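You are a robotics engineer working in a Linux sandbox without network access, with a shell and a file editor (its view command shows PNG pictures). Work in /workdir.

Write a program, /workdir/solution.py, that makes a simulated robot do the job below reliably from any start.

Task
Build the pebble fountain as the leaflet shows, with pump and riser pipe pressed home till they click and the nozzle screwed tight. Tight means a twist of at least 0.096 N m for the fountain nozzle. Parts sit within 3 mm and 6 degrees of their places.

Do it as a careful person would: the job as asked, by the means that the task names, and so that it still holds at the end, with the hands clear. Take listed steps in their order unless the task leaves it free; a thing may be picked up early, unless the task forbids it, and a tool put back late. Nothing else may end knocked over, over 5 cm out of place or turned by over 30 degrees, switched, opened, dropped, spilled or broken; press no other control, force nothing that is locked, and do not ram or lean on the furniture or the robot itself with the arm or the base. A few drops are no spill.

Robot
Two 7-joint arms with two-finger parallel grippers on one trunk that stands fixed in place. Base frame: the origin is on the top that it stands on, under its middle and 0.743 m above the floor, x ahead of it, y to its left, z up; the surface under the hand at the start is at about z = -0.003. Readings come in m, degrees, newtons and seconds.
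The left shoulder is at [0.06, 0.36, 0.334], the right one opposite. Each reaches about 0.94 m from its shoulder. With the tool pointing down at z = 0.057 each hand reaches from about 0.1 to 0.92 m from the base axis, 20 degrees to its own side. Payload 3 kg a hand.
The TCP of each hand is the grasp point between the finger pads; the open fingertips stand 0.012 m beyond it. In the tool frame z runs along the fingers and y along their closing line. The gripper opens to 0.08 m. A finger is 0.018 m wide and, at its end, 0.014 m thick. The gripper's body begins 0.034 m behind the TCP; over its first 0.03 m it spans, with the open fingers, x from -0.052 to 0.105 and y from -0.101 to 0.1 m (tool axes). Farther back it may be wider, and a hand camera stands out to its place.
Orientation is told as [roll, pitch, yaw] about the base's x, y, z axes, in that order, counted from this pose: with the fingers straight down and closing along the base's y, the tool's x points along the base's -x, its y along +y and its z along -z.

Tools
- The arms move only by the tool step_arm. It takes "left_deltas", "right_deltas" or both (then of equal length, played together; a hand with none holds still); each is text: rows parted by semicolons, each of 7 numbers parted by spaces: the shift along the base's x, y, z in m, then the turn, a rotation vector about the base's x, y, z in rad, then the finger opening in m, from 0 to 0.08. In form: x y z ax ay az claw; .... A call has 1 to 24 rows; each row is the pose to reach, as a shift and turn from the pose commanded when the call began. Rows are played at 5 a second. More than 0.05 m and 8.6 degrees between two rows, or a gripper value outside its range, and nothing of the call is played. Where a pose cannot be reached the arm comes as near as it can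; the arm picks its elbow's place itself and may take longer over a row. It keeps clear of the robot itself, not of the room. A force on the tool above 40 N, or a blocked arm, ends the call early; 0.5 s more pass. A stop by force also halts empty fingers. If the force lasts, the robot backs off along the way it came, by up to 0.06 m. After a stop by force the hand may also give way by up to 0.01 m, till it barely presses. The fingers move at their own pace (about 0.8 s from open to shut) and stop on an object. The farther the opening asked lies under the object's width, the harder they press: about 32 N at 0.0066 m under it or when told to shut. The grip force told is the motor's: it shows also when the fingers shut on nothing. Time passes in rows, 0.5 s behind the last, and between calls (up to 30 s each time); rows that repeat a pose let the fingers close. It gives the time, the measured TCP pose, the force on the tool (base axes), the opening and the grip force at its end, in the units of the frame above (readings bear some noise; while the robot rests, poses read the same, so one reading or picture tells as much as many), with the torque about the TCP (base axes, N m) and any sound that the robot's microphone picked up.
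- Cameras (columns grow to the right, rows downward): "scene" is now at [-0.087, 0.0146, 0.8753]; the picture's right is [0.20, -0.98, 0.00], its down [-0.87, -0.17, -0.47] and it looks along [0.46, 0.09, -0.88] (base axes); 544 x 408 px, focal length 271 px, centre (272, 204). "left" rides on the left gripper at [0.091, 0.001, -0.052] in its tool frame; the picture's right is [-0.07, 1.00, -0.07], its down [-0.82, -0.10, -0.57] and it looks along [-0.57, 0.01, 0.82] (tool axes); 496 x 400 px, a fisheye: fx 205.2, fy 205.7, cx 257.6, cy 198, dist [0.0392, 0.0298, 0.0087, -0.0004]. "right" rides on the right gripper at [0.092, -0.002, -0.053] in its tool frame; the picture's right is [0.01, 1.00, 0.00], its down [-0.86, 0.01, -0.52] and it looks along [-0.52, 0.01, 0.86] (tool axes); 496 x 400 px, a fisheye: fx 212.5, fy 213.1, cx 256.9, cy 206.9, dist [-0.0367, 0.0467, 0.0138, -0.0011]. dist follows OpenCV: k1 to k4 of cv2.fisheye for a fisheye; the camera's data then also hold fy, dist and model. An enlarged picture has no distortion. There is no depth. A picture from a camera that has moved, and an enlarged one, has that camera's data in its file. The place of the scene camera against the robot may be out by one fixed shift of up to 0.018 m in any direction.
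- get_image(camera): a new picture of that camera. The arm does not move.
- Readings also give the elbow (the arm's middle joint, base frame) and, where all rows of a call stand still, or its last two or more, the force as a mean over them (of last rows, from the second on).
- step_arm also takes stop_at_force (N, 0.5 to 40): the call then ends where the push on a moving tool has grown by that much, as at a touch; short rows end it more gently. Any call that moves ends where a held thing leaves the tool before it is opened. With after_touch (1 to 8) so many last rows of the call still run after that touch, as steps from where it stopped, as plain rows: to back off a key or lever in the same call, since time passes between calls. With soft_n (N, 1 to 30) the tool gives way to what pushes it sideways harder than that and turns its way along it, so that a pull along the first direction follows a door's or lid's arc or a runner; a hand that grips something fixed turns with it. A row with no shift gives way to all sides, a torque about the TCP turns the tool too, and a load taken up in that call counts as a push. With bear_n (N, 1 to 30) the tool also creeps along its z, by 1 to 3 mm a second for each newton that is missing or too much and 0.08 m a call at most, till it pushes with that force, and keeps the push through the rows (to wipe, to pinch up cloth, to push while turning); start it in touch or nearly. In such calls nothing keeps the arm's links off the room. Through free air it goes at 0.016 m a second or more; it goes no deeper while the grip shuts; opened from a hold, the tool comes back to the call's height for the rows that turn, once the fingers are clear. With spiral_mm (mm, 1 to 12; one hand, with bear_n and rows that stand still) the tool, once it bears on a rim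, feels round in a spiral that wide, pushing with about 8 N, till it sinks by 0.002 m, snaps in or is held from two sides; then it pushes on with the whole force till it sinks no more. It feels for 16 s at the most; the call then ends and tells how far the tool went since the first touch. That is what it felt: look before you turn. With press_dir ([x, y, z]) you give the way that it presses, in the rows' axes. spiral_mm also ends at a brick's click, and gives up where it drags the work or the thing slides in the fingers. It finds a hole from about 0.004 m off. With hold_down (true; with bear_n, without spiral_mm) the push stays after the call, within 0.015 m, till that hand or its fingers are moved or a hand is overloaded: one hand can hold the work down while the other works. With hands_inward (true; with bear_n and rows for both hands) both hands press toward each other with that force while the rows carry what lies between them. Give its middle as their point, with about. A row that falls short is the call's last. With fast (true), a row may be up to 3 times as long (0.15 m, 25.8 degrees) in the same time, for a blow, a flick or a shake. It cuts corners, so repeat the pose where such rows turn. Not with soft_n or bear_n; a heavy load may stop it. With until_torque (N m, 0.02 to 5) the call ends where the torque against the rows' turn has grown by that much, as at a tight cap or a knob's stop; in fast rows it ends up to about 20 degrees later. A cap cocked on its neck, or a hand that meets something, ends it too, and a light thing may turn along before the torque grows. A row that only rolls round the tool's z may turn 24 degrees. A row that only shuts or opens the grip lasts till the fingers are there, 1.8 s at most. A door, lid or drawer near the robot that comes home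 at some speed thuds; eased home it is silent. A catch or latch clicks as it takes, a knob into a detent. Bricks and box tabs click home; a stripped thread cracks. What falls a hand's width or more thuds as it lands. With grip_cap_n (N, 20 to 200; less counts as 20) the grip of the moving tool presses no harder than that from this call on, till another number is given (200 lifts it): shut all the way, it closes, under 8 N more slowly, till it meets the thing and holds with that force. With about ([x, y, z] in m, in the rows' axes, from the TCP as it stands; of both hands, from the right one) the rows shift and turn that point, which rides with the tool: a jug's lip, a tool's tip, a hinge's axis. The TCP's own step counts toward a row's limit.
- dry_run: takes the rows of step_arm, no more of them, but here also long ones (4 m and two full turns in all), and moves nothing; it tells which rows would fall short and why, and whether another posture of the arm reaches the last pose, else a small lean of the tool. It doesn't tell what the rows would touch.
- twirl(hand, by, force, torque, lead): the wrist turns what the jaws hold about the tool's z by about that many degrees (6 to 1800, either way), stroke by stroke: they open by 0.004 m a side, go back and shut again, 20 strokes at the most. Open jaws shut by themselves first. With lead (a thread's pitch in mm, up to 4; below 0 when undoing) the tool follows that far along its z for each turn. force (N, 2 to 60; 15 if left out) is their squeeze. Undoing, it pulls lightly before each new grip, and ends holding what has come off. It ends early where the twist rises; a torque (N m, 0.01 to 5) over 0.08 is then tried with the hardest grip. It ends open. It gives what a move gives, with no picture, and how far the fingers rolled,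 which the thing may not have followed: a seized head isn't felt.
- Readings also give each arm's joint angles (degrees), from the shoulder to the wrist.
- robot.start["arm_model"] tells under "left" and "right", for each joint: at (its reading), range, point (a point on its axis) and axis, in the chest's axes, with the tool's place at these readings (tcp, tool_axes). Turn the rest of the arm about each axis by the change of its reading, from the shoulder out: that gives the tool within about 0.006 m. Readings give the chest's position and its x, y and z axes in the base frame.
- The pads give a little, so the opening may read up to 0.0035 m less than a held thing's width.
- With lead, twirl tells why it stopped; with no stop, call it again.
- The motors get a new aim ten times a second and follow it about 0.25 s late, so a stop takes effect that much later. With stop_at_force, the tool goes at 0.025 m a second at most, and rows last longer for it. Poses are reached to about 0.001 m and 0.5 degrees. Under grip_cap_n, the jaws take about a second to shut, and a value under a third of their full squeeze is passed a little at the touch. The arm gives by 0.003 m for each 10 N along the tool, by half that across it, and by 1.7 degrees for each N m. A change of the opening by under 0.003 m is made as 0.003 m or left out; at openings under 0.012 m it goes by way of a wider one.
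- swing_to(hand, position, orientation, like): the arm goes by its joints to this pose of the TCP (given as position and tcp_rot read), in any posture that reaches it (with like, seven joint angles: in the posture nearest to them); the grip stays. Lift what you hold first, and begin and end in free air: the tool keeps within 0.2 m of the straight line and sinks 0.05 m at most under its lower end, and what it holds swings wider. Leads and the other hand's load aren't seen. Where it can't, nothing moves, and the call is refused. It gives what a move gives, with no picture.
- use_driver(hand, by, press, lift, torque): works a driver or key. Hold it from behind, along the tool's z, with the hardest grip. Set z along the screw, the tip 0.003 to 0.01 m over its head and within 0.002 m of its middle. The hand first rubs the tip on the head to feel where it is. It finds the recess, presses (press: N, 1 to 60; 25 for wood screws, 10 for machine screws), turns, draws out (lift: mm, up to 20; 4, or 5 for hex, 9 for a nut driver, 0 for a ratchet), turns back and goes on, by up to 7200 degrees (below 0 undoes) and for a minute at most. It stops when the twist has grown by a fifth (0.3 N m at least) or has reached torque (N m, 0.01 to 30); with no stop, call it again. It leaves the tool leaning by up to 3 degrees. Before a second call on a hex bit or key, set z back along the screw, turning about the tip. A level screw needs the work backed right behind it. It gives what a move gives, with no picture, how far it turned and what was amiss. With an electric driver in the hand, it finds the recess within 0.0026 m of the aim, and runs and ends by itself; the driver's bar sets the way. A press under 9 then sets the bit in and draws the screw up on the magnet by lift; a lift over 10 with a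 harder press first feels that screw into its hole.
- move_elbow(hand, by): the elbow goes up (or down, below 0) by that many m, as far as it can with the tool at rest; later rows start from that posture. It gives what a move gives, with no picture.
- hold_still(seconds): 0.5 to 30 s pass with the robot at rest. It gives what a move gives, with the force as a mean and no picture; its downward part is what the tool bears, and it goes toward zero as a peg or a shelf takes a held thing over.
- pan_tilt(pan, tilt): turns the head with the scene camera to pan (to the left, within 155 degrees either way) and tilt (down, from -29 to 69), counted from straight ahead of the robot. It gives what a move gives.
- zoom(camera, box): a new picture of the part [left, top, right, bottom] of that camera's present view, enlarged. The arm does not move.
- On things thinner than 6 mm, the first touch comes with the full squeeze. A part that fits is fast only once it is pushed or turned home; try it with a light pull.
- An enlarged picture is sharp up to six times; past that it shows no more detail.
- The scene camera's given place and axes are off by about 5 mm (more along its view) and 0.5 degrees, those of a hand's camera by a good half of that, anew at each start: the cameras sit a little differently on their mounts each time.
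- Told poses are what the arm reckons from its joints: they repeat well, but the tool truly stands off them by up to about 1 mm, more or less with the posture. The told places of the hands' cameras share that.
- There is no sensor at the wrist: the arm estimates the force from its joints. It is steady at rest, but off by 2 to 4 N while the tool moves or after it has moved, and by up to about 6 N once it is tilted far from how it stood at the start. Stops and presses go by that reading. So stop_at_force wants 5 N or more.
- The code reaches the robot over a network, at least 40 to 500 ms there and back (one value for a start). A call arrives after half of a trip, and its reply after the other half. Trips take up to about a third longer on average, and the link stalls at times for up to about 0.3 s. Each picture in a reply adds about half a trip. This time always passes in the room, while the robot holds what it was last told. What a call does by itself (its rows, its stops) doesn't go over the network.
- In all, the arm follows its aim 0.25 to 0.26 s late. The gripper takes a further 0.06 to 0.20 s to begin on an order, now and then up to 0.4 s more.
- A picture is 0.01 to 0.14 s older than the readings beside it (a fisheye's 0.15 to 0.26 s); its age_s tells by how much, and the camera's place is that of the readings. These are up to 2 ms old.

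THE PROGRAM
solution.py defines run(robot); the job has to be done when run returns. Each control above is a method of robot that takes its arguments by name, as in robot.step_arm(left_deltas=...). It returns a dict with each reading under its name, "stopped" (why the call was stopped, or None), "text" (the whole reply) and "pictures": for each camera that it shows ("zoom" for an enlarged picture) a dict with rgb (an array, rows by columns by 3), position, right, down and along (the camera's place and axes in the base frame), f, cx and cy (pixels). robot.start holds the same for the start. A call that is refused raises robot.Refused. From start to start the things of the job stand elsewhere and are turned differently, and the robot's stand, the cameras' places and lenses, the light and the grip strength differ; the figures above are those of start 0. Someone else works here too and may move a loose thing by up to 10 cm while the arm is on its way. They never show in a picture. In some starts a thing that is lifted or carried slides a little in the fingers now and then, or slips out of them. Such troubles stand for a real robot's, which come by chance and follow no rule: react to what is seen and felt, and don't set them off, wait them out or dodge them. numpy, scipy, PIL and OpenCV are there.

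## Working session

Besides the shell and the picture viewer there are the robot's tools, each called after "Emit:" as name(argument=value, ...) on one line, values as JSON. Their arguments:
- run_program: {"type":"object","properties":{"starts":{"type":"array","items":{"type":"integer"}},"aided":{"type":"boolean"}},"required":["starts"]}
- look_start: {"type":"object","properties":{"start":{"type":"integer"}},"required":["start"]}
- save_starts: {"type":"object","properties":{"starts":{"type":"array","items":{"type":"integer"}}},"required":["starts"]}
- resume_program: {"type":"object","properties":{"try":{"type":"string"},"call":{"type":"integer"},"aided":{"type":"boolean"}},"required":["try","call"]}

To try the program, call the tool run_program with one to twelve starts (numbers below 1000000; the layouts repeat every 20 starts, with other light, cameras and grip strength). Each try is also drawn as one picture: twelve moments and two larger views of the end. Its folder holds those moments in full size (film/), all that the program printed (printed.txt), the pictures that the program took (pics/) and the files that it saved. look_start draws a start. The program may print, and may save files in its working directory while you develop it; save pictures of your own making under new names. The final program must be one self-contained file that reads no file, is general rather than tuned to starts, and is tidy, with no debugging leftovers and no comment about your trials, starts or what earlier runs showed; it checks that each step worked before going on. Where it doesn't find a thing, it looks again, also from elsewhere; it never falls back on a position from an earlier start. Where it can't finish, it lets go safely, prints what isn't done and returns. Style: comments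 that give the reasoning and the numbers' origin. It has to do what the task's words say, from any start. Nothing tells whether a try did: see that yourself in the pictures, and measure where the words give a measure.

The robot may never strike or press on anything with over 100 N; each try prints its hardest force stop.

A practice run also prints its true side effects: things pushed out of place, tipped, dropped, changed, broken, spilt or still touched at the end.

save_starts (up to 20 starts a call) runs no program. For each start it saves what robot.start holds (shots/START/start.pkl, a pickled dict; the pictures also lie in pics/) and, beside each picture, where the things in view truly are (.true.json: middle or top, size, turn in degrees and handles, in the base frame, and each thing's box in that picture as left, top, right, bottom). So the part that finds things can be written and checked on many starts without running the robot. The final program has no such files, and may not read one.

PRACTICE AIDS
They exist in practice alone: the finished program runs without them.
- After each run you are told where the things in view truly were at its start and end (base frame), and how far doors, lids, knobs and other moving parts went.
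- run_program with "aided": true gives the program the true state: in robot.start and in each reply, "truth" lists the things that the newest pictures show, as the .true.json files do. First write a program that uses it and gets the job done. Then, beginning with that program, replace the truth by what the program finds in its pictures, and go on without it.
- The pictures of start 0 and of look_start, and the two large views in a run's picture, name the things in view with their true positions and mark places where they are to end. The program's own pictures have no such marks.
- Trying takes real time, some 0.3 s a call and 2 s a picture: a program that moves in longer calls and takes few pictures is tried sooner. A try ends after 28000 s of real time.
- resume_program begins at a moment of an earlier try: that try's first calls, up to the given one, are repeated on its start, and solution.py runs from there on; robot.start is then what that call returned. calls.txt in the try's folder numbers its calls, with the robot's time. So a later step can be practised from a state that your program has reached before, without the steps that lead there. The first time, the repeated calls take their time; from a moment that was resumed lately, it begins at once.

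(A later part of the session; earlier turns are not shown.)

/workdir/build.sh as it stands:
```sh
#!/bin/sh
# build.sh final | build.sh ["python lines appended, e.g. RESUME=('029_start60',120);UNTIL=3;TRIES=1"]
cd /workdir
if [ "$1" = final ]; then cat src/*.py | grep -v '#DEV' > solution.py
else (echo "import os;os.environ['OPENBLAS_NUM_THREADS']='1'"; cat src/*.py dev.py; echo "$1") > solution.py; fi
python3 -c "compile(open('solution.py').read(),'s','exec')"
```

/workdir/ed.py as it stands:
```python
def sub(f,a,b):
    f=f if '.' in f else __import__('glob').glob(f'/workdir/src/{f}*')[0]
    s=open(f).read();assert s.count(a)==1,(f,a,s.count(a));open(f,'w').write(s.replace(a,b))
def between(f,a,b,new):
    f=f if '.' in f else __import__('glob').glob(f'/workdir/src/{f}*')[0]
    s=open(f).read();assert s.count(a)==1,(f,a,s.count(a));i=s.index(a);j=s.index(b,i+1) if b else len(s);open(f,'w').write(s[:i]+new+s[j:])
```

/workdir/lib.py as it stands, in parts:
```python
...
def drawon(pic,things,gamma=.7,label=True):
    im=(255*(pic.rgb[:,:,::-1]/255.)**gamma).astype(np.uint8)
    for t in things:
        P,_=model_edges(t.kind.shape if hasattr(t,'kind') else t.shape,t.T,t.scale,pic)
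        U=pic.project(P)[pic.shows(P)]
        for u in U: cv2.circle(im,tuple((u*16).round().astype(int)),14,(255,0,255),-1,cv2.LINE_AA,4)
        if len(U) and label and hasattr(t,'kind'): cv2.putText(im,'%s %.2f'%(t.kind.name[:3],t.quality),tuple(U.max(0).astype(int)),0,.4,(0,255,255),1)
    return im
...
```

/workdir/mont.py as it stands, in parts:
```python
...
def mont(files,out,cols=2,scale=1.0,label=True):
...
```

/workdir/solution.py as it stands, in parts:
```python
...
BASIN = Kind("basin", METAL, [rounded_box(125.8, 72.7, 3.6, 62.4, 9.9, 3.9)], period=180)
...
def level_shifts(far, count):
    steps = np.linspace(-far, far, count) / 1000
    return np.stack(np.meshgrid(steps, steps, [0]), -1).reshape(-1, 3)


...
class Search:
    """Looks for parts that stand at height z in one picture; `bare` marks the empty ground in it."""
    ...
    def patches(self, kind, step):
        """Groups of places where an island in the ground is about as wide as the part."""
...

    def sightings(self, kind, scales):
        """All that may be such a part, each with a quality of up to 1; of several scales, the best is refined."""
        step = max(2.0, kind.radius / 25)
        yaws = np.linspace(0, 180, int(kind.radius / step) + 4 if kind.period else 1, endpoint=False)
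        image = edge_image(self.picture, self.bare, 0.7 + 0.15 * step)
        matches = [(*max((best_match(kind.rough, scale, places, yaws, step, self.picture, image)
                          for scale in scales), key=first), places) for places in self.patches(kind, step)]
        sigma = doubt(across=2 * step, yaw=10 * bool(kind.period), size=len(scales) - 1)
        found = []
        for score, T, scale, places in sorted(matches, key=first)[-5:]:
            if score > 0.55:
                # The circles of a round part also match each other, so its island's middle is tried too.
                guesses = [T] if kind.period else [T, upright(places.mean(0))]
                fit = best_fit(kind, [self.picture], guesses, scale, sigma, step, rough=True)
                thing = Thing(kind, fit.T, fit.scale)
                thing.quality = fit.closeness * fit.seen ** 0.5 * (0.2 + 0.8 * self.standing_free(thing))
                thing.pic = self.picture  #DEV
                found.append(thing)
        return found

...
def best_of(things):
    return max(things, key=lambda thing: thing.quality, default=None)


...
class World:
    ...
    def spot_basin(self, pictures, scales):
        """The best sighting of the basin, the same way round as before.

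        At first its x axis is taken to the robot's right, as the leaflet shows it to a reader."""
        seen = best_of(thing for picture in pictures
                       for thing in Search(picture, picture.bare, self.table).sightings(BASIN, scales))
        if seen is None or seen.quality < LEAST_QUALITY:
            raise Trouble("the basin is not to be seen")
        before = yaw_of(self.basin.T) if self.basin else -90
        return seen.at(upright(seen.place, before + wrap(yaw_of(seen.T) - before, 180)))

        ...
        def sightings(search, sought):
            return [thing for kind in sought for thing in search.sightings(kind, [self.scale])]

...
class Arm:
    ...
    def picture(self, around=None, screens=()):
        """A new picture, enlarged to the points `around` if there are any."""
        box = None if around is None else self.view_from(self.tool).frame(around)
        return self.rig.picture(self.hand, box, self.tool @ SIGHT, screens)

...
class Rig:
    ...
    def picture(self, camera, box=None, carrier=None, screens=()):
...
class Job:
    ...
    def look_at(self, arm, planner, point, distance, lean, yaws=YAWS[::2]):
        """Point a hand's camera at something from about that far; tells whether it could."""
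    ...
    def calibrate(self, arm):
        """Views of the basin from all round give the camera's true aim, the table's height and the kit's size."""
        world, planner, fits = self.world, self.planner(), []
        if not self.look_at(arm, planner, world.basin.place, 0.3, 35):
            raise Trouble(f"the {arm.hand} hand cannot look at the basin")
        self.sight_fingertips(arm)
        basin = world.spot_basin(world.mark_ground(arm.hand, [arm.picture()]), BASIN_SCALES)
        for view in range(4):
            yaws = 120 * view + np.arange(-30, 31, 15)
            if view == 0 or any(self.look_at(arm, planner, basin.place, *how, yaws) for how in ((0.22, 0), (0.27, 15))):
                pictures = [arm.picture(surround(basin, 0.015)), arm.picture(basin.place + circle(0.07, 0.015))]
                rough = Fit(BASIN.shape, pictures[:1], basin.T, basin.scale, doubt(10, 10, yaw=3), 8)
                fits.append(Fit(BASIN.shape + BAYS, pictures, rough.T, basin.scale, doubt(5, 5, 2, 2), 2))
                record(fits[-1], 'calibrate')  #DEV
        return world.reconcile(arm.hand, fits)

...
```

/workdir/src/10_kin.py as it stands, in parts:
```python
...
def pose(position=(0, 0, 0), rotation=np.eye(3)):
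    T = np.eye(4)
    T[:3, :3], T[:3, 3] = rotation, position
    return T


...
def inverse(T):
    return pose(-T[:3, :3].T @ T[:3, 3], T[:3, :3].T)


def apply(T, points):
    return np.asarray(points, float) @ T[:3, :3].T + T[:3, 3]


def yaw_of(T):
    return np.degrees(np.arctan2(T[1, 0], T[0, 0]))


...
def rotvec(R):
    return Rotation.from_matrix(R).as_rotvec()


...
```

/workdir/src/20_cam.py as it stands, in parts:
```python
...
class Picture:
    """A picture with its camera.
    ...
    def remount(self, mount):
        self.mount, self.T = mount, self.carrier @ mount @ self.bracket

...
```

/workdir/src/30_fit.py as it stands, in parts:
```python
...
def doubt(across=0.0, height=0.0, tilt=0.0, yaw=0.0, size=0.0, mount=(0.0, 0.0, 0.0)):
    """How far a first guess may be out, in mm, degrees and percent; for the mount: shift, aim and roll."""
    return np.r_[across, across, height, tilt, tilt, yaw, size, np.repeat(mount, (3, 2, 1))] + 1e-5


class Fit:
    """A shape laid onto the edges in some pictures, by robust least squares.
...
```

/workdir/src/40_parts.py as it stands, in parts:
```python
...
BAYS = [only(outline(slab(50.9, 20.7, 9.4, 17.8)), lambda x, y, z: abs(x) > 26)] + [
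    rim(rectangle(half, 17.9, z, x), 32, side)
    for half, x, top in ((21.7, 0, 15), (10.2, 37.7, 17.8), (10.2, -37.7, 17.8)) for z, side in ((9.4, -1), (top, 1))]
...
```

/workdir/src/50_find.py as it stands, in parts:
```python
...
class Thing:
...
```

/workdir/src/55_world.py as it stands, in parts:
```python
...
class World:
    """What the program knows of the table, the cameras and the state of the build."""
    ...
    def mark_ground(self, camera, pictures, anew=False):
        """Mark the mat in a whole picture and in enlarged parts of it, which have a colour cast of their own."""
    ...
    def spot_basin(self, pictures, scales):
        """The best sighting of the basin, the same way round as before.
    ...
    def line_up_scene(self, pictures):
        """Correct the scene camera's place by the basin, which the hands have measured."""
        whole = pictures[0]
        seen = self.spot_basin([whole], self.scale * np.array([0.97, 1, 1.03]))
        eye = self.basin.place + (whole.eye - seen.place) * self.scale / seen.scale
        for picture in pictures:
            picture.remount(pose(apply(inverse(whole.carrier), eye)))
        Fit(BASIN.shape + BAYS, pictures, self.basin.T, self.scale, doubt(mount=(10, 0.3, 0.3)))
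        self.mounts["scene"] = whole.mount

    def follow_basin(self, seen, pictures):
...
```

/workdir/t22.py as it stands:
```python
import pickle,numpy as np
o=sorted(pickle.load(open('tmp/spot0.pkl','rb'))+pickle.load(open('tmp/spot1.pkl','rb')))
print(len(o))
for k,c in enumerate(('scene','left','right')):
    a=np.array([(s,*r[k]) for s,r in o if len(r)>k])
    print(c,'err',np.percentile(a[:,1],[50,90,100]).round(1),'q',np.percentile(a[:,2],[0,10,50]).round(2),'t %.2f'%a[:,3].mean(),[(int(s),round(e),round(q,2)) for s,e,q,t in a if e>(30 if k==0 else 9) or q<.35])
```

```bash
cd /workdir && cat > tmp/e.py <<'E'
exec(open('ed.py').read())
sub('50','''    def sightings(self, kind, scales):
        """All that may be such a part, each with a quality of up to 1; of several scales, the best is refined."""
''','''    def sightings(self, kind, scales, likely=()):
        """All that may be such a part, each with a quality of up to 1; of several scales, the best is refined.

        The groups of places in `likely` are searched besides the islands."""
''')
sub('50','''for scale in scales), key=first), places) for places in self.patches(kind, step)]''','''for scale in scales), key=first), places) for places in (*self.patches(kind, step), *likely)]''')
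sub('55','''        seen = best_of(thing for picture in pictures
                       for thing in Search(picture, picture.bare, self.table).sightings(BASIN, scales))
''','''        # What borders on it can spoil its island, so it is always sought round its last sighting (good to 30 mm).
        likely = [self.basin.place + level_shifts(40, 15)] if self.basin else []
        seen = best_of(thing for picture in pictures
                       for thing in Search(picture, picture.bare, self.table).sightings(BASIN, scales, likely))
''')
sub('80','''        if not self.look_at(arm, planner, world.basin.place, 0.3, 35):
''','''        aim = world.basin.place + self.rig.random.uniform(-0.015, 0.015, 3)  # so that a second try gets other views
        if not self.look_at(arm, planner, aim, 0.3, 35):
''')
E
python3 tmp/e.py && (./py t21.py 0 & ./py t21.py 1; wait); ./py t22.py; ./build.sh final; awk 'length>120' solution.py; diff final_v1.py solution.py
```

```text
93
scene err [11.6 18.8 29.1] q [0.46 0.55 0.68] t 0.53 []
left err [2.3 4.2 5.7] q [0.56 0.67 0.77] t 0.61 []
right err [ 2.8  5.2 74.1] q [0.62 0.65 0.76] t 0.61 [(72, 69, np.float64(0.91)), (147, 69, np.float64(0.67)), (165, 74, np.float64(0.74)), (180, 58, np.float64(0.75))]
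916,917c916,919
<     def sightings(self, kind, scales):
<         """All that may be such a part, each with a quality of up to 1; of several scales, the best is refined."""
---
>     def sightings(self, kind, scales, likely=()):
>         """All that may be such a part, each with a quality of up to 1; of several scales, the best is refined.
> 
>         The groups of places in `likely` are searched besides the islands."""
922c924
<                           for scale in scales), key=first), places) for places in self.patches(kind, step)]
---
>                           for scale in scales), key=first), places) for places in (*self.patches(kind, step), *likely)]
1281a1284,1285
>         # What borders on it can spoil its island, so it is always sought round its last sighting (good to 30 mm).
>         likely = [self.basin.place + level_shifts(40, 15)] if self.basin else []
1283c1287
<                        for thing in Search(picture, picture.bare, self.table).sightings(BASIN, scales))
---
>                        for thing in Search(picture, picture.bare, self.table).sightings(BASIN, scales, likely))
2249c2253,2254
<         if not self.look_at(arm, planner, world.basin.place, 0.3, 35):
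---
>         aim = world.basin.place + self.rig.random.uniform(-0.015, 0.015, 3)  # so that a second try gets other views
>         if not self.look_at(arm, planner, aim, 0.3, 35):
```

Emit:
run_program(starts=[204,215,216,217,218])

```text
start 204: the program ran to its end; ended at 1935 s after 975 calls; force stops 0; side effects: none; picture: runs/069_start204/film.png
truly, at the start (base frame, m): fountain basin middle [0.227, 0.113, 0.025], turned 5.0 degrees; filter cartridge middle [0.021, 0.199, 0.01], turned 131.0 degrees; filter cartridge middle [0.093, -0.111, 0.01], turned 179.0 degrees; fountain deck middle [0.21, 0.339, 0.004], turned -77.0 degrees; candle cup middle [0.46, -0.204, 0.0], turned -47.0 degrees; tea light middle [0.25, -0.037, 0.002], turned -12.0 degrees; candle cup middle [0.41, -0.281, 0.0], turned 4.0 degrees; tea light middle [0.43, 0.034, 0.002], turned -91.0 degrees; grey pebble middle [0.297, -0.156, 0.003], turned -87.0 degrees; spacer ring middle [0.317, 0.509, 0.0], turned 162.0 degrees; red pebble middle [0.45, -0.113, 0.003], turned 151.0 degrees; spacer ring middle [0.344, 0.434, 0.009], turned -46.0 degrees; white pebble middle [0.307, -0.273, 0.002], turned -51.0 degrees; spacer ring middle [0.459, 0.278, 0.0], turned -49.0 degrees; black pebble middle [0.122, -0.237, 0.002], turned 14.0 degrees; spacer ring middle [0.513, 0.427, 0.0], turned -62.0 degrees
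truly, at the end (base frame, m): fountain basin middle [0.227, 0.113, 0.025], turned 5.0 degrees; filter cartridge middle [0.19, 0.11, 0.02], turned 5.0 degrees; filter cartridge middle [0.265, 0.116, 0.02], turned 5.0 degrees; fountain deck middle [0.227, 0.113, 0.056], turned 5.0 degrees; candle cup middle [0.139, 0.105, 0.056], turned 122.0 degrees; tea light middle [0.316, 0.12, 0.062], turned 8.0 degrees; candle cup middle [0.316, 0.12, 0.056], turned -81.0 degrees; tea light middle [0.139, 0.105, 0.062], turned -71.0 degrees; grey pebble middle [0.226, 0.112, 0.074], turned -174.0 degrees; spacer ring middle [0.227, 0.113, 0.174], turned 166.0 degrees; red pebble middle [0.226, 0.112, 0.103], turned -150.0 degrees; spacer ring middle [0.227, 0.113, 0.146], turned -71.0 degrees; white pebble middle [0.227, 0.113, 0.132], turned 164.0 degrees; black pebble middle [0.228, 0.114, 0.16], turned -160.0 degrees; spacer ring middle [0.227, 0.113, 0.118], turned -72.0 degrees; yellow pebble middle [0.228, 0.113, 0.187], turned 175.0 degrees
the fingers did not close on the filter
The fountain is built.

start 215: the program ran to its end; ended at 1352 s after 830 calls; force stops 0; side effects: none; picture: runs/069_start215/film.png
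truly, at the start (base frame, m): fountain basin middle [0.423, -0.178, 0.025], turned 178.0 degrees; filter cartridge middle [0.204, -0.137, 0.011], turned 161.0 degrees; filter cartridge middle [0.113, -0.123, 0.011], turned 24.0 degrees; fountain deck middle [0.22, 0.12, 0.004], turned 24.0 degrees; candle cup middle [0.211, -0.532, 0.001], turned -168.0 degrees; tea light middle [0.509, -0.574, 0.002], turned 157.0 degrees; candle cup middle [0.507, -0.352, 0.001], turned -151.0 degrees; tea light middle [0.496, -0.449, 0.002], turned -156.0 degrees; grey pebble middle [0.496, -0.684, 0.003], turned -74.0 degrees; spacer ring middle [0.581, -0.012, 0.0], turned -157.0 degrees; red pebble middle [0.393, -0.337, 0.003], turned -67.0 degrees; spacer ring middle [0.194, -0.214, 0.0], turned 128.0 degrees; white pebble middle [0.157, -0.628, 0.003], turned 173.0 degrees; spacer ring middle [0.628, -0.172, 0.0], turned -155.0 degrees; black pebble middle [0.336, -0.474, 0.003], turned -104.0 degrees; spacer ring middle [0.438, 0.0, 0.01], turned 69.0 degrees
truly, at the end (base frame, m): fountain basin middle [0.423, -0.178, 0.025], turned 178.0 degrees; fountain deck middle [0.423, -0.178, 0.056], turned -2.0 degrees; candle cup middle [0.511, -0.18, 0.056], turned -110.0 degrees; tea light middle [0.512, -0.18, 0.062], turned 141.0 degrees; candle cup middle [0.335, -0.176, 0.056], turned 58.0 degrees; tea light middle [0.334, -0.176, 0.062], turned -68.0 degrees; grey pebble middle [0.424, -0.177, 0.074], turned -1.0 degrees; red pebble middle [0.424, -0.177, 0.103], turned 23.0 degrees; spacer ring middle [0.423, -0.178, 0.145], turned 112.0 degrees; white pebble middle [0.423, -0.179, 0.131], turned -22.0 degrees; spacer ring middle [0.423, -0.178, 0.173], turned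 -111.0 degrees; black pebble middle [0.421, -0.178, 0.159], turned 14.0 degrees; yellow pebble middle [0.422, -0.177, 0.187], turned -11.0 degrees; fountain pump middle [0.423, -0.178, 0.023], turned 178.0 degrees; fountain nozzle middle [0.423, -0.178, 0.207], turned -148.0 degrees
The fountain is built.

start 216: the program ran to its end; ended at 1887 s after 911 calls; force stops 0; side effects: none; picture: runs/069_start216/film.png
truly, at the start (base frame, m): fountain basin middle [0.33, -0.063, 0.031], turned -80.0 degrees; filter cartridge middle [0.2, -0.197, 0.017], turned 36.0 degrees; filter cartridge middle [0.547, -0.196, 0.017], turned -27.0 degrees; fountain deck middle [0.221, 0.176, 0.01], turned 174.0 degrees; candle cup middle [0.516, -0.112, 0.006], turned -103.0 degrees; tea light middle [0.545, -0.31, 0.008], turned 148.0 degrees; candle cup middle [0.455, -0.32, 0.006], turned -89.0 degrees; tea light middle [0.485, -0.419, 0.008], turned -101.0 degrees; grey pebble middle [0.235, -0.264, 0.009], turned 5.0 degrees; spacer ring middle [0.62, 0.264, 0.006], turned -8.0 degrees; red pebble middle [0.239, -0.399, 0.009], turned 86.0 degrees; spacer ring middle [0.491, -0.028, 0.006], turned -38.0 degrees; white pebble middle [0.343, -0.344, 0.008], turned -74.0 degrees; spacer ring middle [0.441, 0.174, 0.016], turned -36.0 degrees; black pebble middle [0.302, -0.458, 0.008], turned -114.0 degrees; spacer ring middle [0.517, 0.053, 0.006], turned -172.0 degrees
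truly, at the end (base frame, m): fountain basin middle [0.33, -0.064, 0.031], turned -80.0 degrees; fountain deck middle [0.331, -0.064, 0.063], turned -80.0 degrees; candle cup middle [0.346, -0.152, 0.063], turned 27.0 degrees; tea light middle [0.347, -0.152, 0.068], turned -22.0 degrees; candle cup middle [0.314, 0.025, 0.063], turned -34.0 degrees; tea light middle [0.315, 0.026, 0.068], turned 75.0 degrees; grey pebble middle [0.331, -0.064, 0.081], turned -82.0 degrees; spacer ring middle [0.33, -0.063, 0.182], turned -43.0 degrees; red pebble middle [0.331, -0.065, 0.111], turned -55.0 degrees; white pebble middle [0.329, -0.064, 0.14], turned -100.0 degrees; black pebble middle [0.33, -0.062, 0.168], turned -65.0 degrees; spacer ring middle [0.33, -0.063, 0.154], turned -87.0 degrees; yellow pebble middle [0.33, -0.062, 0.196], turned -90.0 degrees; fountain nozzle middle [0.33, -0.064, 0.217], turned -41.0 degrees
the fingers did not close on the yellow pebble
The fountain is built.

start 217: the program ran to its end; ended at 4027 s after 2262 calls; force stops 0; side effects: none; picture: runs/069_start217/film.png
truly, at the start (base frame, m): fountain basin middle [0.443, 0.139, 0.031], turned 167.0 degrees; filter cartridge middle [0.251, -0.062, 0.016], turned 73.0 degrees; filter cartridge middle [0.312, -0.131, 0.016], turned 174.0 degrees; fountain deck middle [0.378, 0.431, 0.009], turned -85.0 degrees; candle cup middle [0.423, -0.272, 0.005], turned -176.0 degrees; tea light middle [0.145, -0.158, 0.007], turned -42.0 degrees; candle cup middle [0.387, -0.15, 0.005], turned 96.0 degrees; tea light middle [0.224, 0.102, 0.007], turned 176.0 degrees; grey pebble middle [0.142, -0.054, 0.008], turned -47.0 degrees; spacer ring middle [0.763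, 0.284, 0.005], turned 63.0 degrees; red pebble middle [0.353, -0.242, 0.008], turned 78.0 degrees; spacer ring middle [0.77, 0.388, 0.005], turned 140.0 degrees; white pebble middle [0.234, -0.204, 0.007], turned 8.0 degrees; spacer ring middle [0.298, 0.272, 0.005], turned -23.0 degrees; black pebble middle [0.388, -0.043, 0.007], turned -113.0 degrees; spacer ring middle [0.567, 0.543, 0.005], turned 16.0 degrees
truly, at the end (base frame, m): fountain basin middle [0.443, 0.139, 0.031], turned 167.0 degrees; filter cartridge middle [0.48, 0.13, 0.026], turned -13.0 degrees; fountain deck middle [0.443, 0.139, 0.063], turned 167.0 degrees; candle cup middle [0.533, 0.119, 0.063], turned 52.0 degrees; tea light middle [0.533, 0.119, 0.069], turned -9.0 degrees; candle cup middle [0.354, 0.159, 0.063], turned -138.0 degrees; tea light middle [0.353, 0.158, 0.069], turned 163.0 degrees; grey pebble middle [0.445, 0.139, 0.082], turned -13.0 degrees; red pebble middle [0.445, 0.139, 0.112], turned 12.0 degrees; white pebble middle [0.442, 0.138, 0.141], turned -33.0 degrees; black pebble middle [0.442, 0.138, 0.17], turned 2.0 degrees; yellow pebble middle [0.442, 0.139, 0.199], turned -23.0 degrees; fountain pump middle [0.443, 0.139, 0.029], turned -13.0 degrees; fountain nozzle middle [0.443, 0.139, 0.22], turned -65.0 degrees
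the grey pebble is no longer where it was
the filter is no longer where it was
the filter is no longer where it was
the tea light is no longer where it was
the pipe is not where it seemed to be
no pipe is to be seen
the pipe is not where it seemed to be
the ring is no longer where it was
the fingers did not close on the deck
no deck is to be seen
the yellow pebble is no longer where it was
the ring is no longer where it was
the grey pebble is not where it seemed to be
no grey pebble is to be seen
the yellow pebble is no longer where it was
the tea light is no longer where it was
the cup is no longer where it was
the ring is no longer where it was
the white pebble is not where it seemed to be
no white pebble is to be seen
the tea light is no longer where it was
the ring is no longer where it was
no ring can be reached
the yellow pebble is no longer where it was
no yellow pebble can be reached
the cup is no longer where it was
the cup does not go into its seat
the tea light is no longer where it was
The fountain is built.

start 218: the program ran to its end; ended at 1736 s after 971 calls; force stops 0; side effects: none; picture: runs/069_start218/film.png
truly, at the start (base frame, m): fountain basin middle [0.369, 0.103, 0.021], turned -101.0 degrees; filter cartridge middle [0.235, 0.169, 0.007], turned -109.0 degrees; filter cartridge middle [0.252, -0.101, 0.007], turned 114.0 degrees; fountain deck middle [0.315, 0.423, 0.0], turned -104.0 degrees; candle cup middle [0.491, -0.023, -0.003], turned 159.0 degrees; tea light middle [0.449, -0.317, -0.002], turned -26.0 degrees; candle cup middle [0.19, 0.009, -0.003], turned -170.0 degrees; tea light middle [0.522, 0.17, -0.002], turned -65.0 degrees; grey pebble middle [0.327, -0.183, -0.001], turned 113.0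 degrees; spacer ring middle [0.627, 0.29, -0.004], turned 174.0 degrees; red pebble middle [0.091, -0.219, -0.001], turned -11.0 degrees; spacer ring middle [0.681, 0.454, -0.004], turned -147.0 degrees; white pebble middle [0.196, -0.301, -0.001], turned -179.0 degrees; black pebble middle [0.334, -0.343, -0.001], turned -83.0 degrees; spacer ring middle [0.5, 0.118, -0.004], turned 68.0 degrees; yellow pebble middle [0.491, -0.14, -0.002], turned 57.0 degrees
truly, at the end (base frame, m): fountain basin middle [0.369, 0.103, 0.021], turned -101.0 degrees; fountain deck middle [0.369, 0.103, 0.051], turned -102.0 degrees; candle cup middle [0.351, 0.018, 0.052], turned 164.0 degrees; tea light middle [0.351, 0.018, 0.057], turned -173.0 degrees; candle cup middle [0.387, 0.189, 0.052], turned -47.0 degrees; tea light middle [0.387, 0.189, 0.057], turned -65.0 degrees; grey pebble middle [0.369, 0.102, 0.069], turned -101.0 degrees; red pebble middle [0.369, 0.101, 0.098], turned -76.0 degrees; white pebble middle [0.368, 0.104, 0.126], turned -122.0 degrees; spacer ring middle [0.368, 0.103, 0.167], turned 8.0 degrees; black pebble middle [0.368, 0.104, 0.153], turned -87.0 degrees; spacer ring middle [0.369, 0.103, 0.139], turned 27.0 degrees; yellow pebble middle [0.369, 0.104, 0.18], turned -111.0 degrees; fountain nozzle middle [0.369, 0.103, 0.201], turned 136.0 degrees
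the red pebble slipped out of the fingers
the cup slipped out of the fingers
The fountain is built.
```

```bash
cd /workdir && md5sum solution.py runs/069_start217/solution.py && ls runs/069_start217/pics/*_left.png runs/069_start217/pics/*_right.png runs/069_start217/pics/*_scene.png | xargs -n1 basename | sort -n | head -70 | tr '\n' ' '; cat mont.py
```

```text
bd20a8c6283e737cdac4079639e303c8  solution.py
bd20a8c6283e737cdac4079639e303c8  runs/069_start217/solution.py
000_left.png 000_right.png 000_scene.png 007_scene.png 015_left.png 052_right.png 078_scene.png 090_right.png 095_right.png 101_left.png 106_left.png 113_right.png 116_right.png 166_left.png 171_scene.png 182_right.png 186_right.png 192_left.png 196_left.png 202_left.png 206_scene.png 217_right.png 221_right.png 227_left.png 231_left.png 237_left.png 241_scene.png 252_right.png 256_right.png 261_left.png 266_left.png 272_left.png 274_left.png 304_left.png 308_scene.png 319_right.png 323_right.png 328_left.png 333_left.png 339_left.png 341_left.png 371_left.png 373_left.png 379_scene.png 390_right.png 394_right.png 399_left.png 403_left.png 408_scene.png 419_right.png 423_right.png 428_left.png 432_left.png 436_left.png 440_left.png 445_left.png 447_left.png 453_scene.png 464_right.png 468_right.png 473_left.png 477_left.png 481_left.png 485_left.png 490_left.png 492_left.png 522_left.png 525_scene.png 536_right.png 540_right.png import sys,cv2,numpy as np
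def mont(files,out,cols=2,scale=1.0,label=True):
    ims=[]
    for f in files:
        im=cv2.imread(f) if isinstance(f,str) else f
        if scale!=1: im=cv2.resize(im,None,fx=scale,fy=scale,interpolation=cv2.INTER_CUBIC if scale>1 else cv2.INTER_AREA)
        if label and isinstance(f,str):
            t=f.replace('runs/','').replace('/pics','').replace('.png','').replace('shots/','')[-30:]
            cv2.putText(im,t,(2,12),0,0.4,(0,0,0),3);cv2.putText(im,t,(2,12),0,0.4,(0,255,255),1)
        ims.append(im)
    h=max(i.shape[0] for i in ims);w=max(i.shape[1] for i in ims)
    rows=(len(ims)+cols-1)//cols
    M=np.zeros((rows*h,cols*w,3),np.uint8)
    for k,i in enumerate(ims):
        M[k//cols*h:k//cols*h+i.shape[0],k%cols*w:k%cols*w+i.shape[1]]=i
    cv2.imwrite(out,M)
if __name__=='__main__':
    mont(sys.argv[4:],sys.argv[1],int(sys.argv[2]),float(sys.argv[3]))
```

View /workdir/runs/069_start217/film.png

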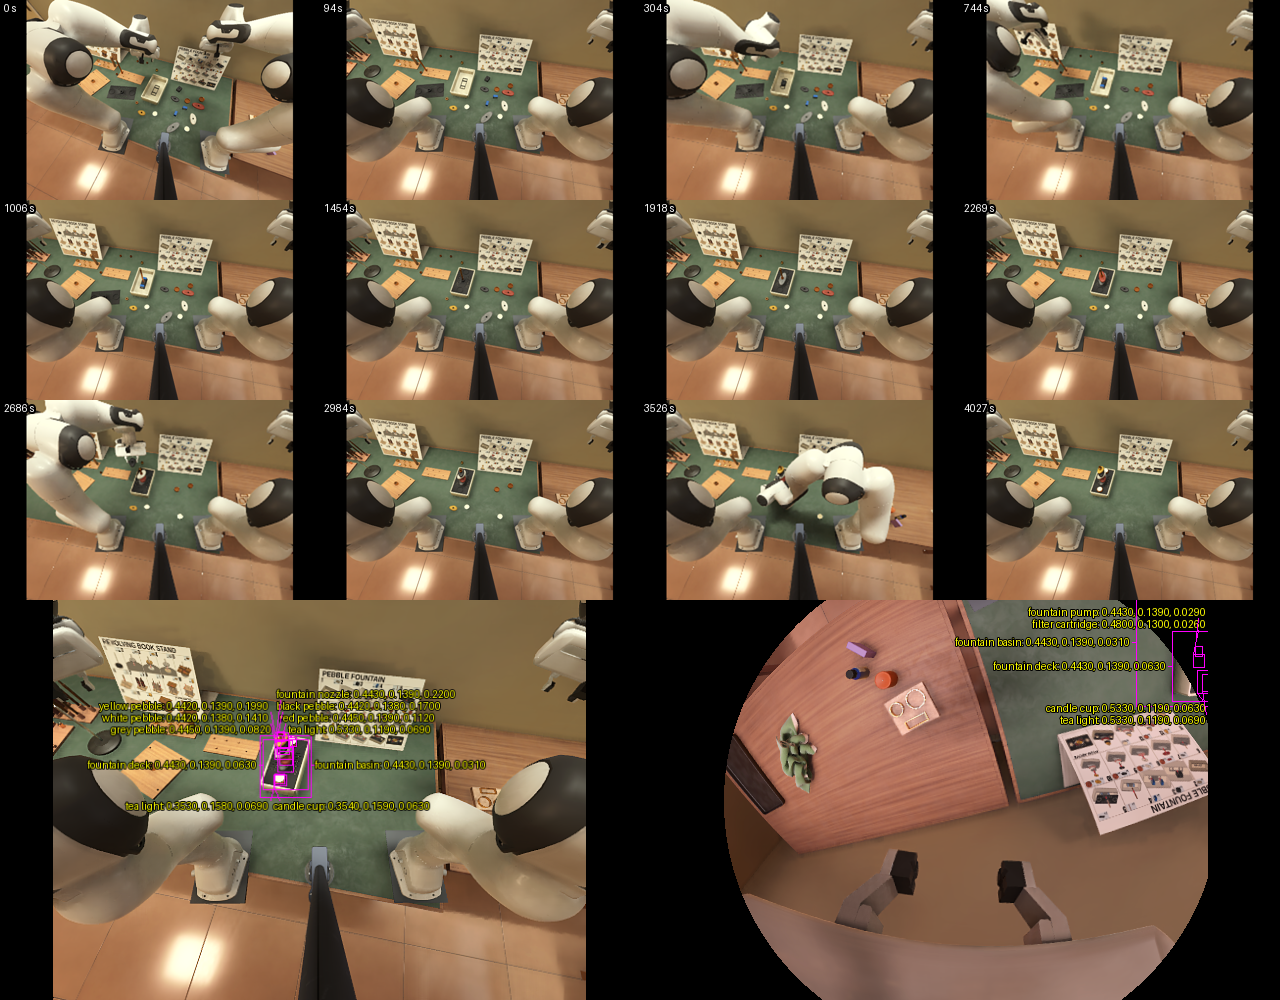

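```bash
cd /workdir && ls runs/069_start217/pics | sort -n | sed -n 1,200p | grep png | awk -F_ '$1>=78 && $1<=91' | tr '\n' ' '; cp solution.py final_v2.py; ./build.sh "UNTIL=1;TRIES=1"
```

```text
078_scene.png 079_zoom.png 080_zoom.png 081_zoom.png 082_zoom.png 083_zoom.png 084_zoom.png 085_zoom.png 086_zoom.png 090_right.png 091_zoom.png 
```

Emit:
run_program(starts=[217])

```text
start 217: the program ran to its end; ended at 202 s after 121 calls; force stops 0; side effects: none; picture: runs/070_start217/film.png
truly, at the start (base frame, m): fountain basin middle [0.443, 0.139, 0.031], turned 167.0 degrees; filter cartridge middle [0.251, -0.062, 0.016], turned 73.0 degrees; filter cartridge middle [0.312, -0.131, 0.016], turned 174.0 degrees; fountain deck middle [0.378, 0.431, 0.009], turned -85.0 degrees; candle cup middle [0.423, -0.272, 0.005], turned -176.0 degrees; tea light middle [0.145, -0.158, 0.007], turned -42.0 degrees; candle cup middle [0.387, -0.15, 0.005], turned 96.0 degrees; tea light middle [0.224, 0.102, 0.007], turned 176.0 degrees; grey pebble middle [0.142, -0.054, 0.008], turned -47.0 degrees; spacer ring middle [0.763, 0.284, 0.005], turned 63.0 degrees; red pebble middle [0.353, -0.242, 0.008], turned 78.0 degrees; spacer ring middle [0.77, 0.388, 0.005], turned 140.0 degrees; white pebble middle [0.234, -0.204, 0.007], turned 8.0 degrees; spacer ring middle [0.298, 0.272, 0.005], turned -23.0 degrees; black pebble middle [0.388, -0.043, 0.007], turned -113.0 degrees; spacer ring middle [0.567, 0.543, 0.005], turned 16.0 degrees
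truly, at the end (base frame, m): fountain basin middle [0.443, 0.139, 0.031], turned 167.0 degrees; filter cartridge middle [0.251, -0.062, 0.016], turned 73.0 degrees; filter cartridge middle [0.312, -0.131, 0.016], turned 174.0 degrees; fountain deck middle [0.378, 0.431, 0.009], turned -85.0 degrees; candle cup middle [0.423, -0.272, 0.005], turned -176.0 degrees; tea light middle [0.145, -0.158, 0.007], turned -42.0 degrees; candle cup middle [0.387, -0.15, 0.005], turned 96.0 degrees; tea light middle [0.224, 0.102, 0.007], turned 176.0 degrees; grey pebble middle [0.142, -0.054, 0.008], turned -47.0 degrees; spacer ring middle [0.763, 0.284, 0.005], turned 63.0 degrees; red pebble middle [0.353, -0.242, 0.008], turned 78.0 degrees; spacer ring middle [0.77, 0.388, 0.005], turned 140.0 degrees; white pebble middle [0.234, -0.204, 0.007], turned 8.0 degrees; spacer ring middle [0.298, 0.272, 0.005], turned -23.0 degrees; black pebble middle [0.388, -0.043, 0.007], turned -113.0 degrees; spacer ring middle [0.567, 0.543, 0.005], turned 16.0 degrees
steps 1 calls 121 real 148 cpu 36 MB 265
```

```bash
cd /workdir && ./build.sh final && grep "in cal" runs/070_start217/log.txt; cat > t23.py <<'E'
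exec(open('lib.py').read())
import json,os
from PIL import Image
def load(f,whole=True):
    d=json.load(open(f[:-4]+'.json'));d['rgb']=np.array(Image.open(f).convert('RGB'));return Picture(d,whole=whole)
def scene(d):
    for f in sorted(glob.glob(d+'/pics/???_scene.png'))[1:]:
        n=int(f[-13:-10]);zs=['%s/pics/%03d_zoom.png'%(d,n+k) for k in range(1,9)]
        if all(map(os.path.exists,zs)): return [load(f)]+[load(z,False) for z in zs]
def state(d):
    return pickle.load(open(min(glob.glob(d+'/s[0-9]*.pkl'),key=lambda f:int(f.split('/s')[-1][:-4])),'rb'))
if __name__=='__main__':
  D=state('runs/070_start217');print('dev mount',1000*D['world']['mounts']['scene'][:3,3]);ims=[]
  for d in ('runs/069_start217','runs/070_start217'):
    W=World();W.basin=Thing(BASIN,*D['one']['basin'][1:]);P=W.mark_ground('scene',scene(d),True)
    seen=W.spot_basin(P[:1],W.scale*np.array([.97,1,1.03]));print('seen',1000*seen.place,'%.3f %.3f q %.2f'%(seen.scale,W.scale,seen.quality),yaw_of(seen.T),1000*W.basin.place)
    W.line_up_scene(P);m=W.mounts['scene'];f=Fit(BASIN.shape+BAYS,P,W.basin.T,W.scale,doubt())
    print(d,1000*m[:3,3],np.degrees(rotvec(m[:3,:3])),'sup %.2f clo %.2f'%(f.support,f.closeness))
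    ims.append(drawon(P[7],[f]))
  mont(ims,'tmp/a.png',2,1,False)
E
./py t23.py
```

```text
  in cal [443.36 138.89  -1.94 -12.52   1.03  -0.19   0.06] 1.033 [1.97 0.64 1.83] 0.9
  in cal [443.09 138.32  -1.51 -12.53   1.03   0.2    0.43] 1.030 [-1.46 -0.79  1.33] 0.8
dev mount [ 11.2   36.74 -60.63]
seen [465.85 147.6   -1.72] 1.007 1.032 q 0.52 -12.693684819538937 [443.23 138.61  -1.72]
runs/069_start217 [ 11.16  36.81 -60.63] [0.35 0.28 0.35] sup 0.69 clo 0.42
seen [465.95 147.58  -1.72] 1.007 1.032 q 0.51 -12.693215141947242 [443.23 138.61  -1.72]
runs/070_start217 [ 11.2   36.74 -60.63] [0.35 0.28 0.35] sup 0.69 clo 0.42
```

View /workdir/tmp/a.png

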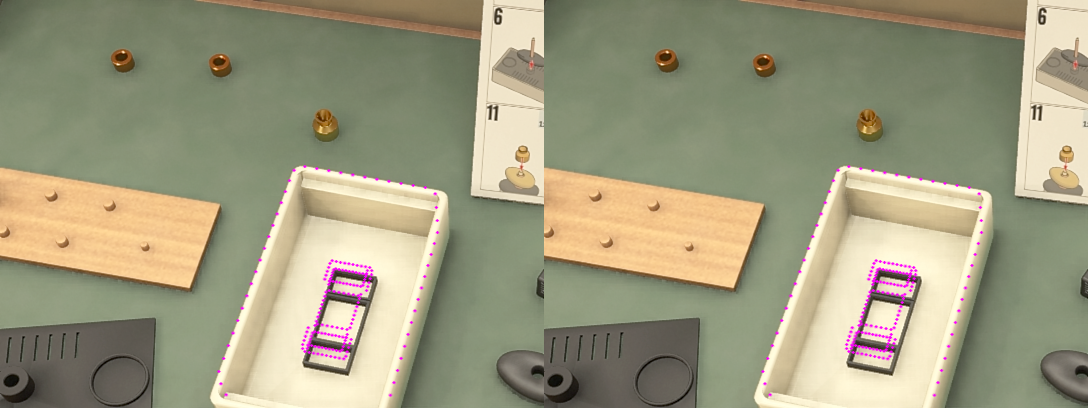

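```bash
cd /workdir && cat > t24.py <<'E'
__name__='x';exec(open('t23.py').read());cv2.setNumThreads(1)
runs={}
for d in sorted(glob.glob('runs/0[4-7]*_start*')):
    if os.path.exists(d+'/calls.txt') and glob.glob(d+'/s[0-9]*.pkl') and 'pan_tilt' in ''.join(open(d+'/calls.txt').readlines()[:9]): runs[int(d.split('start')[1])]=d
part=int(sys.argv[1]);out=[]
for s,d in sorted(runs.items())[part::2]:
    try: D=state(d);W=World();W.basin=Thing(BASIN,*D['one']['basin'][1:]);P=W.mark_ground('scene',scene(d),True)
    except Exception as e: continue
    t=time.process_time();W.line_up_scene(P);t=time.process_time()-t;m=W.mounts['scene'];f=Fit(BASIN.shape+BAYS,P,W.basin.T,W.scale,doubt())
    out.append((s,1000*np.linalg.norm(m[:3,3]),f.support,f.closeness,t))
np.save(f'tmp/lu{part}.npy',out)
E
cat > t25.py <<'E'
import numpy as np
np.set_printoptions(suppress=True,precision=2)
a=np.r_[np.load('tmp/lu0.npy'),np.load('tmp/lu1.npy')];print(len(a));print(np.percentile(a[:,1:],[0,10,50,90,100],axis=0).T);print(a[(a[:,1]>30)|(a[:,2]<.85)])
E
(./py t24.py 0 & ./py t24.py 1; wait); echo BEFORE; ./py t25.py
cat > tmp/e.py <<'E'
exec(open('ed.py').read())
sub('55','''        whole = pictures[0]
        seen = self.spot_basin([whole], self.scale * np.array([0.97, 1, 1.03]))
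        eye = self.basin.place + (whole.eye - seen.place) * self.scale / seen.scale
        for picture in pictures:
            picture.remount(pose(apply(inverse(whole.carrier), eye)))
        Fit(BASIN.shape + BAYS, pictures, self.basin.T, self.scale, doubt(mount=(10, 0.3, 0.3)))
        self.mounts["scene"] = whole.mount
''','''        def remount(mount):
            for picture in pictures:
                picture.remount(mount)

        whole, found = pictures[0], []
        seen = self.spot_basin([whole], self.scale * np.array([0.97, 1, 1.03]))
        sight = whole.eye - seen.place
        # A sighting may be out by the width of the rim, in place and in size, so the fit is begun all round it.
        for far, by in product((1, self.scale / seen.scale), level_shifts(6, 3)):
            remount(pose(apply(inverse(whole.carrier), self.basin.place + far * sight + by)))
            fit = Fit(BASIN.shape + BAYS, pictures, self.basin.T, self.scale, doubt(mount=(10, 0.3, 0.3)))
            found.append((fit.closeness, whole.mount))
        self.mounts["scene"] = max(found, key=first)[1]
        remount(self.mounts["scene"])
''')
E
python3 tmp/e.py; (./py t24.py 0 & ./py t24.py 1; wait); echo AFTER; ./py t25.py
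```

```text
BEFORE
72
[[ 2.34  8.47 13.57 21.7  71.77]
 [ 0.54  0.91  0.95  0.98  0.99]
 [ 0.35  0.61  0.67  0.71  0.75]
 [ 0.54  0.57  0.64  0.72  0.77]]
[[195.    20.82   0.7    0.44   0.62]
 [165.    26.4    0.54   0.35   0.73]
 [217.    71.77   0.69   0.42   0.68]]
AFTER
72
[[ 1.82  8.47 13.48 21.32 71.49]
 [ 0.69  0.92  0.95  0.98  0.99]
 [ 0.42  0.61  0.67  0.71  0.75]
 [ 1.84  1.94  2.05  2.17  2.23]]
[[217.    71.49   0.69   0.42   2.06]]
```

```bash
cd /workdir && cat > t26.py <<'E'
__name__='x';exec(open('t23.py').read())
D=state('runs/070_start217');W=World();W.basin=Thing(BASIN,*D['one']['basin'][1:]);P=W.mark_ground('scene',scene('runs/069_start217'),True)
R=[]
for by in level_shifts(24,9):
    for p in P: p.remount(pose(by))
    f=Fit(BASIN.shape+BAYS,P,W.basin.T,W.scale,doubt(mount=(10,.3,.3)));R.append((f.closeness,f.support,1000*by,1000*P[0].mount[:3,3]))
R.sort(key=lambda r:-r[0])
for r in R[:12]: print('%.2f %.2f'%r[:2],*r[2:])
E
./py t26.py
```

```text
0.60 0.87 [ 6. 12.  0.] [-1.37 -2.43 18.16]
0.60 0.87 [6. 6. 0.] [-1.22 -2.87 18.05]
0.45 0.75 [18.  6.  0.] [ 6.86 -2.56 17.26]
0.45 0.75 [12.  6.  0.] [ 5.8  -2.31 17.4 ]
0.45 0.75 [12. 12.  0.] [ 5.78 -1.65 17.53]
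0.45 0.75 [18. 12.  0.] [ 6.51 -1.77 17.55]
0.44 0.68 [6. 0. 0.] [ 1.02 -9.47 21.39]
0.44 0.72 [-6.  6.  0.] [ -4.64 -10.71  14.2 ]
0.44 0.72 [0. 6. 0.] [ -3.5  -10.54  14.4 ]
0.44 0.72 [-12.   6.   0.] [ -5.37 -10.67  14.09]
0.42 0.69 [12. 24.  0.] [ 11.34  37.44 -59.92]
0.42 0.68 [ 6. 24.  0.] [ 10.64  37.44 -59.99]
```

```bash
cd /workdir && cat > tmp/e.py <<'E'
exec(open('ed.py').read())
sub('55','''        sight = whole.eye - seen.place
        # A sighting may be out by the width of the rim, in place and in size, so the fit is begun all round it.
        for far, by in product((1, self.scale / seen.scale), level_shifts(6, 3)):
            remount(pose(apply(inverse(whole.carrier), self.basin.place + far * sight + by)))
''','''        # A sighting may be out by the rim and the ledge (15 mm), while a fit finds the right edges only within 3 mm.
        for eye in whole.eye + self.basin.place - seen.place + level_shifts(15, 7):
            remount(pose(apply(inverse(whole.carrier), eye)))
''')
E
python3 tmp/e.py; (./py t24.py 0 & ./py t24.py 1; wait); ./py t25.py; ./build.sh final; awk 'length>120' solution.py; diff final_v2.py solution.py; cp -r src src.bak9
```

```text
72
[[ 2.49  8.33 13.55 20.75 27.62]
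 [ 0.86  0.92  0.95  0.98  0.99]
 [ 0.54  0.61  0.67  0.71  0.75]
 [ 4.16  4.29  4.52  4.7   4.78]]
[]
1318c1318,1322
<         whole = pictures[0]
---
>         def remount(mount):
>             for picture in pictures:
>                 picture.remount(mount)
> 
>         whole, found = pictures[0], []
1320,1324c1324,1330
<         eye = self.basin.place + (whole.eye - seen.place) * self.scale / seen.scale
<         for picture in pictures:
<             picture.remount(pose(apply(inverse(whole.carrier), eye)))
<         Fit(BASIN.shape + BAYS, pictures, self.basin.T, self.scale, doubt(mount=(10, 0.3, 0.3)))
<         self.mounts["scene"] = whole.mount
---
>         # A sighting may be out by the rim and the ledge (15 mm), while a fit finds the right edges only within 3 mm.
>         for eye in whole.eye + self.basin.place - seen.place + level_shifts(15, 7):
>             remount(pose(apply(inverse(whole.carrier), eye)))
>             fit = Fit(BASIN.shape + BAYS, pictures, self.basin.T, self.scale, doubt(mount=(10, 0.3, 0.3)))
>             found.append((fit.closeness, whole.mount))
>         self.mounts["scene"] = max(found, key=first)[1]
>         remount(self.mounts["scene"])
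```

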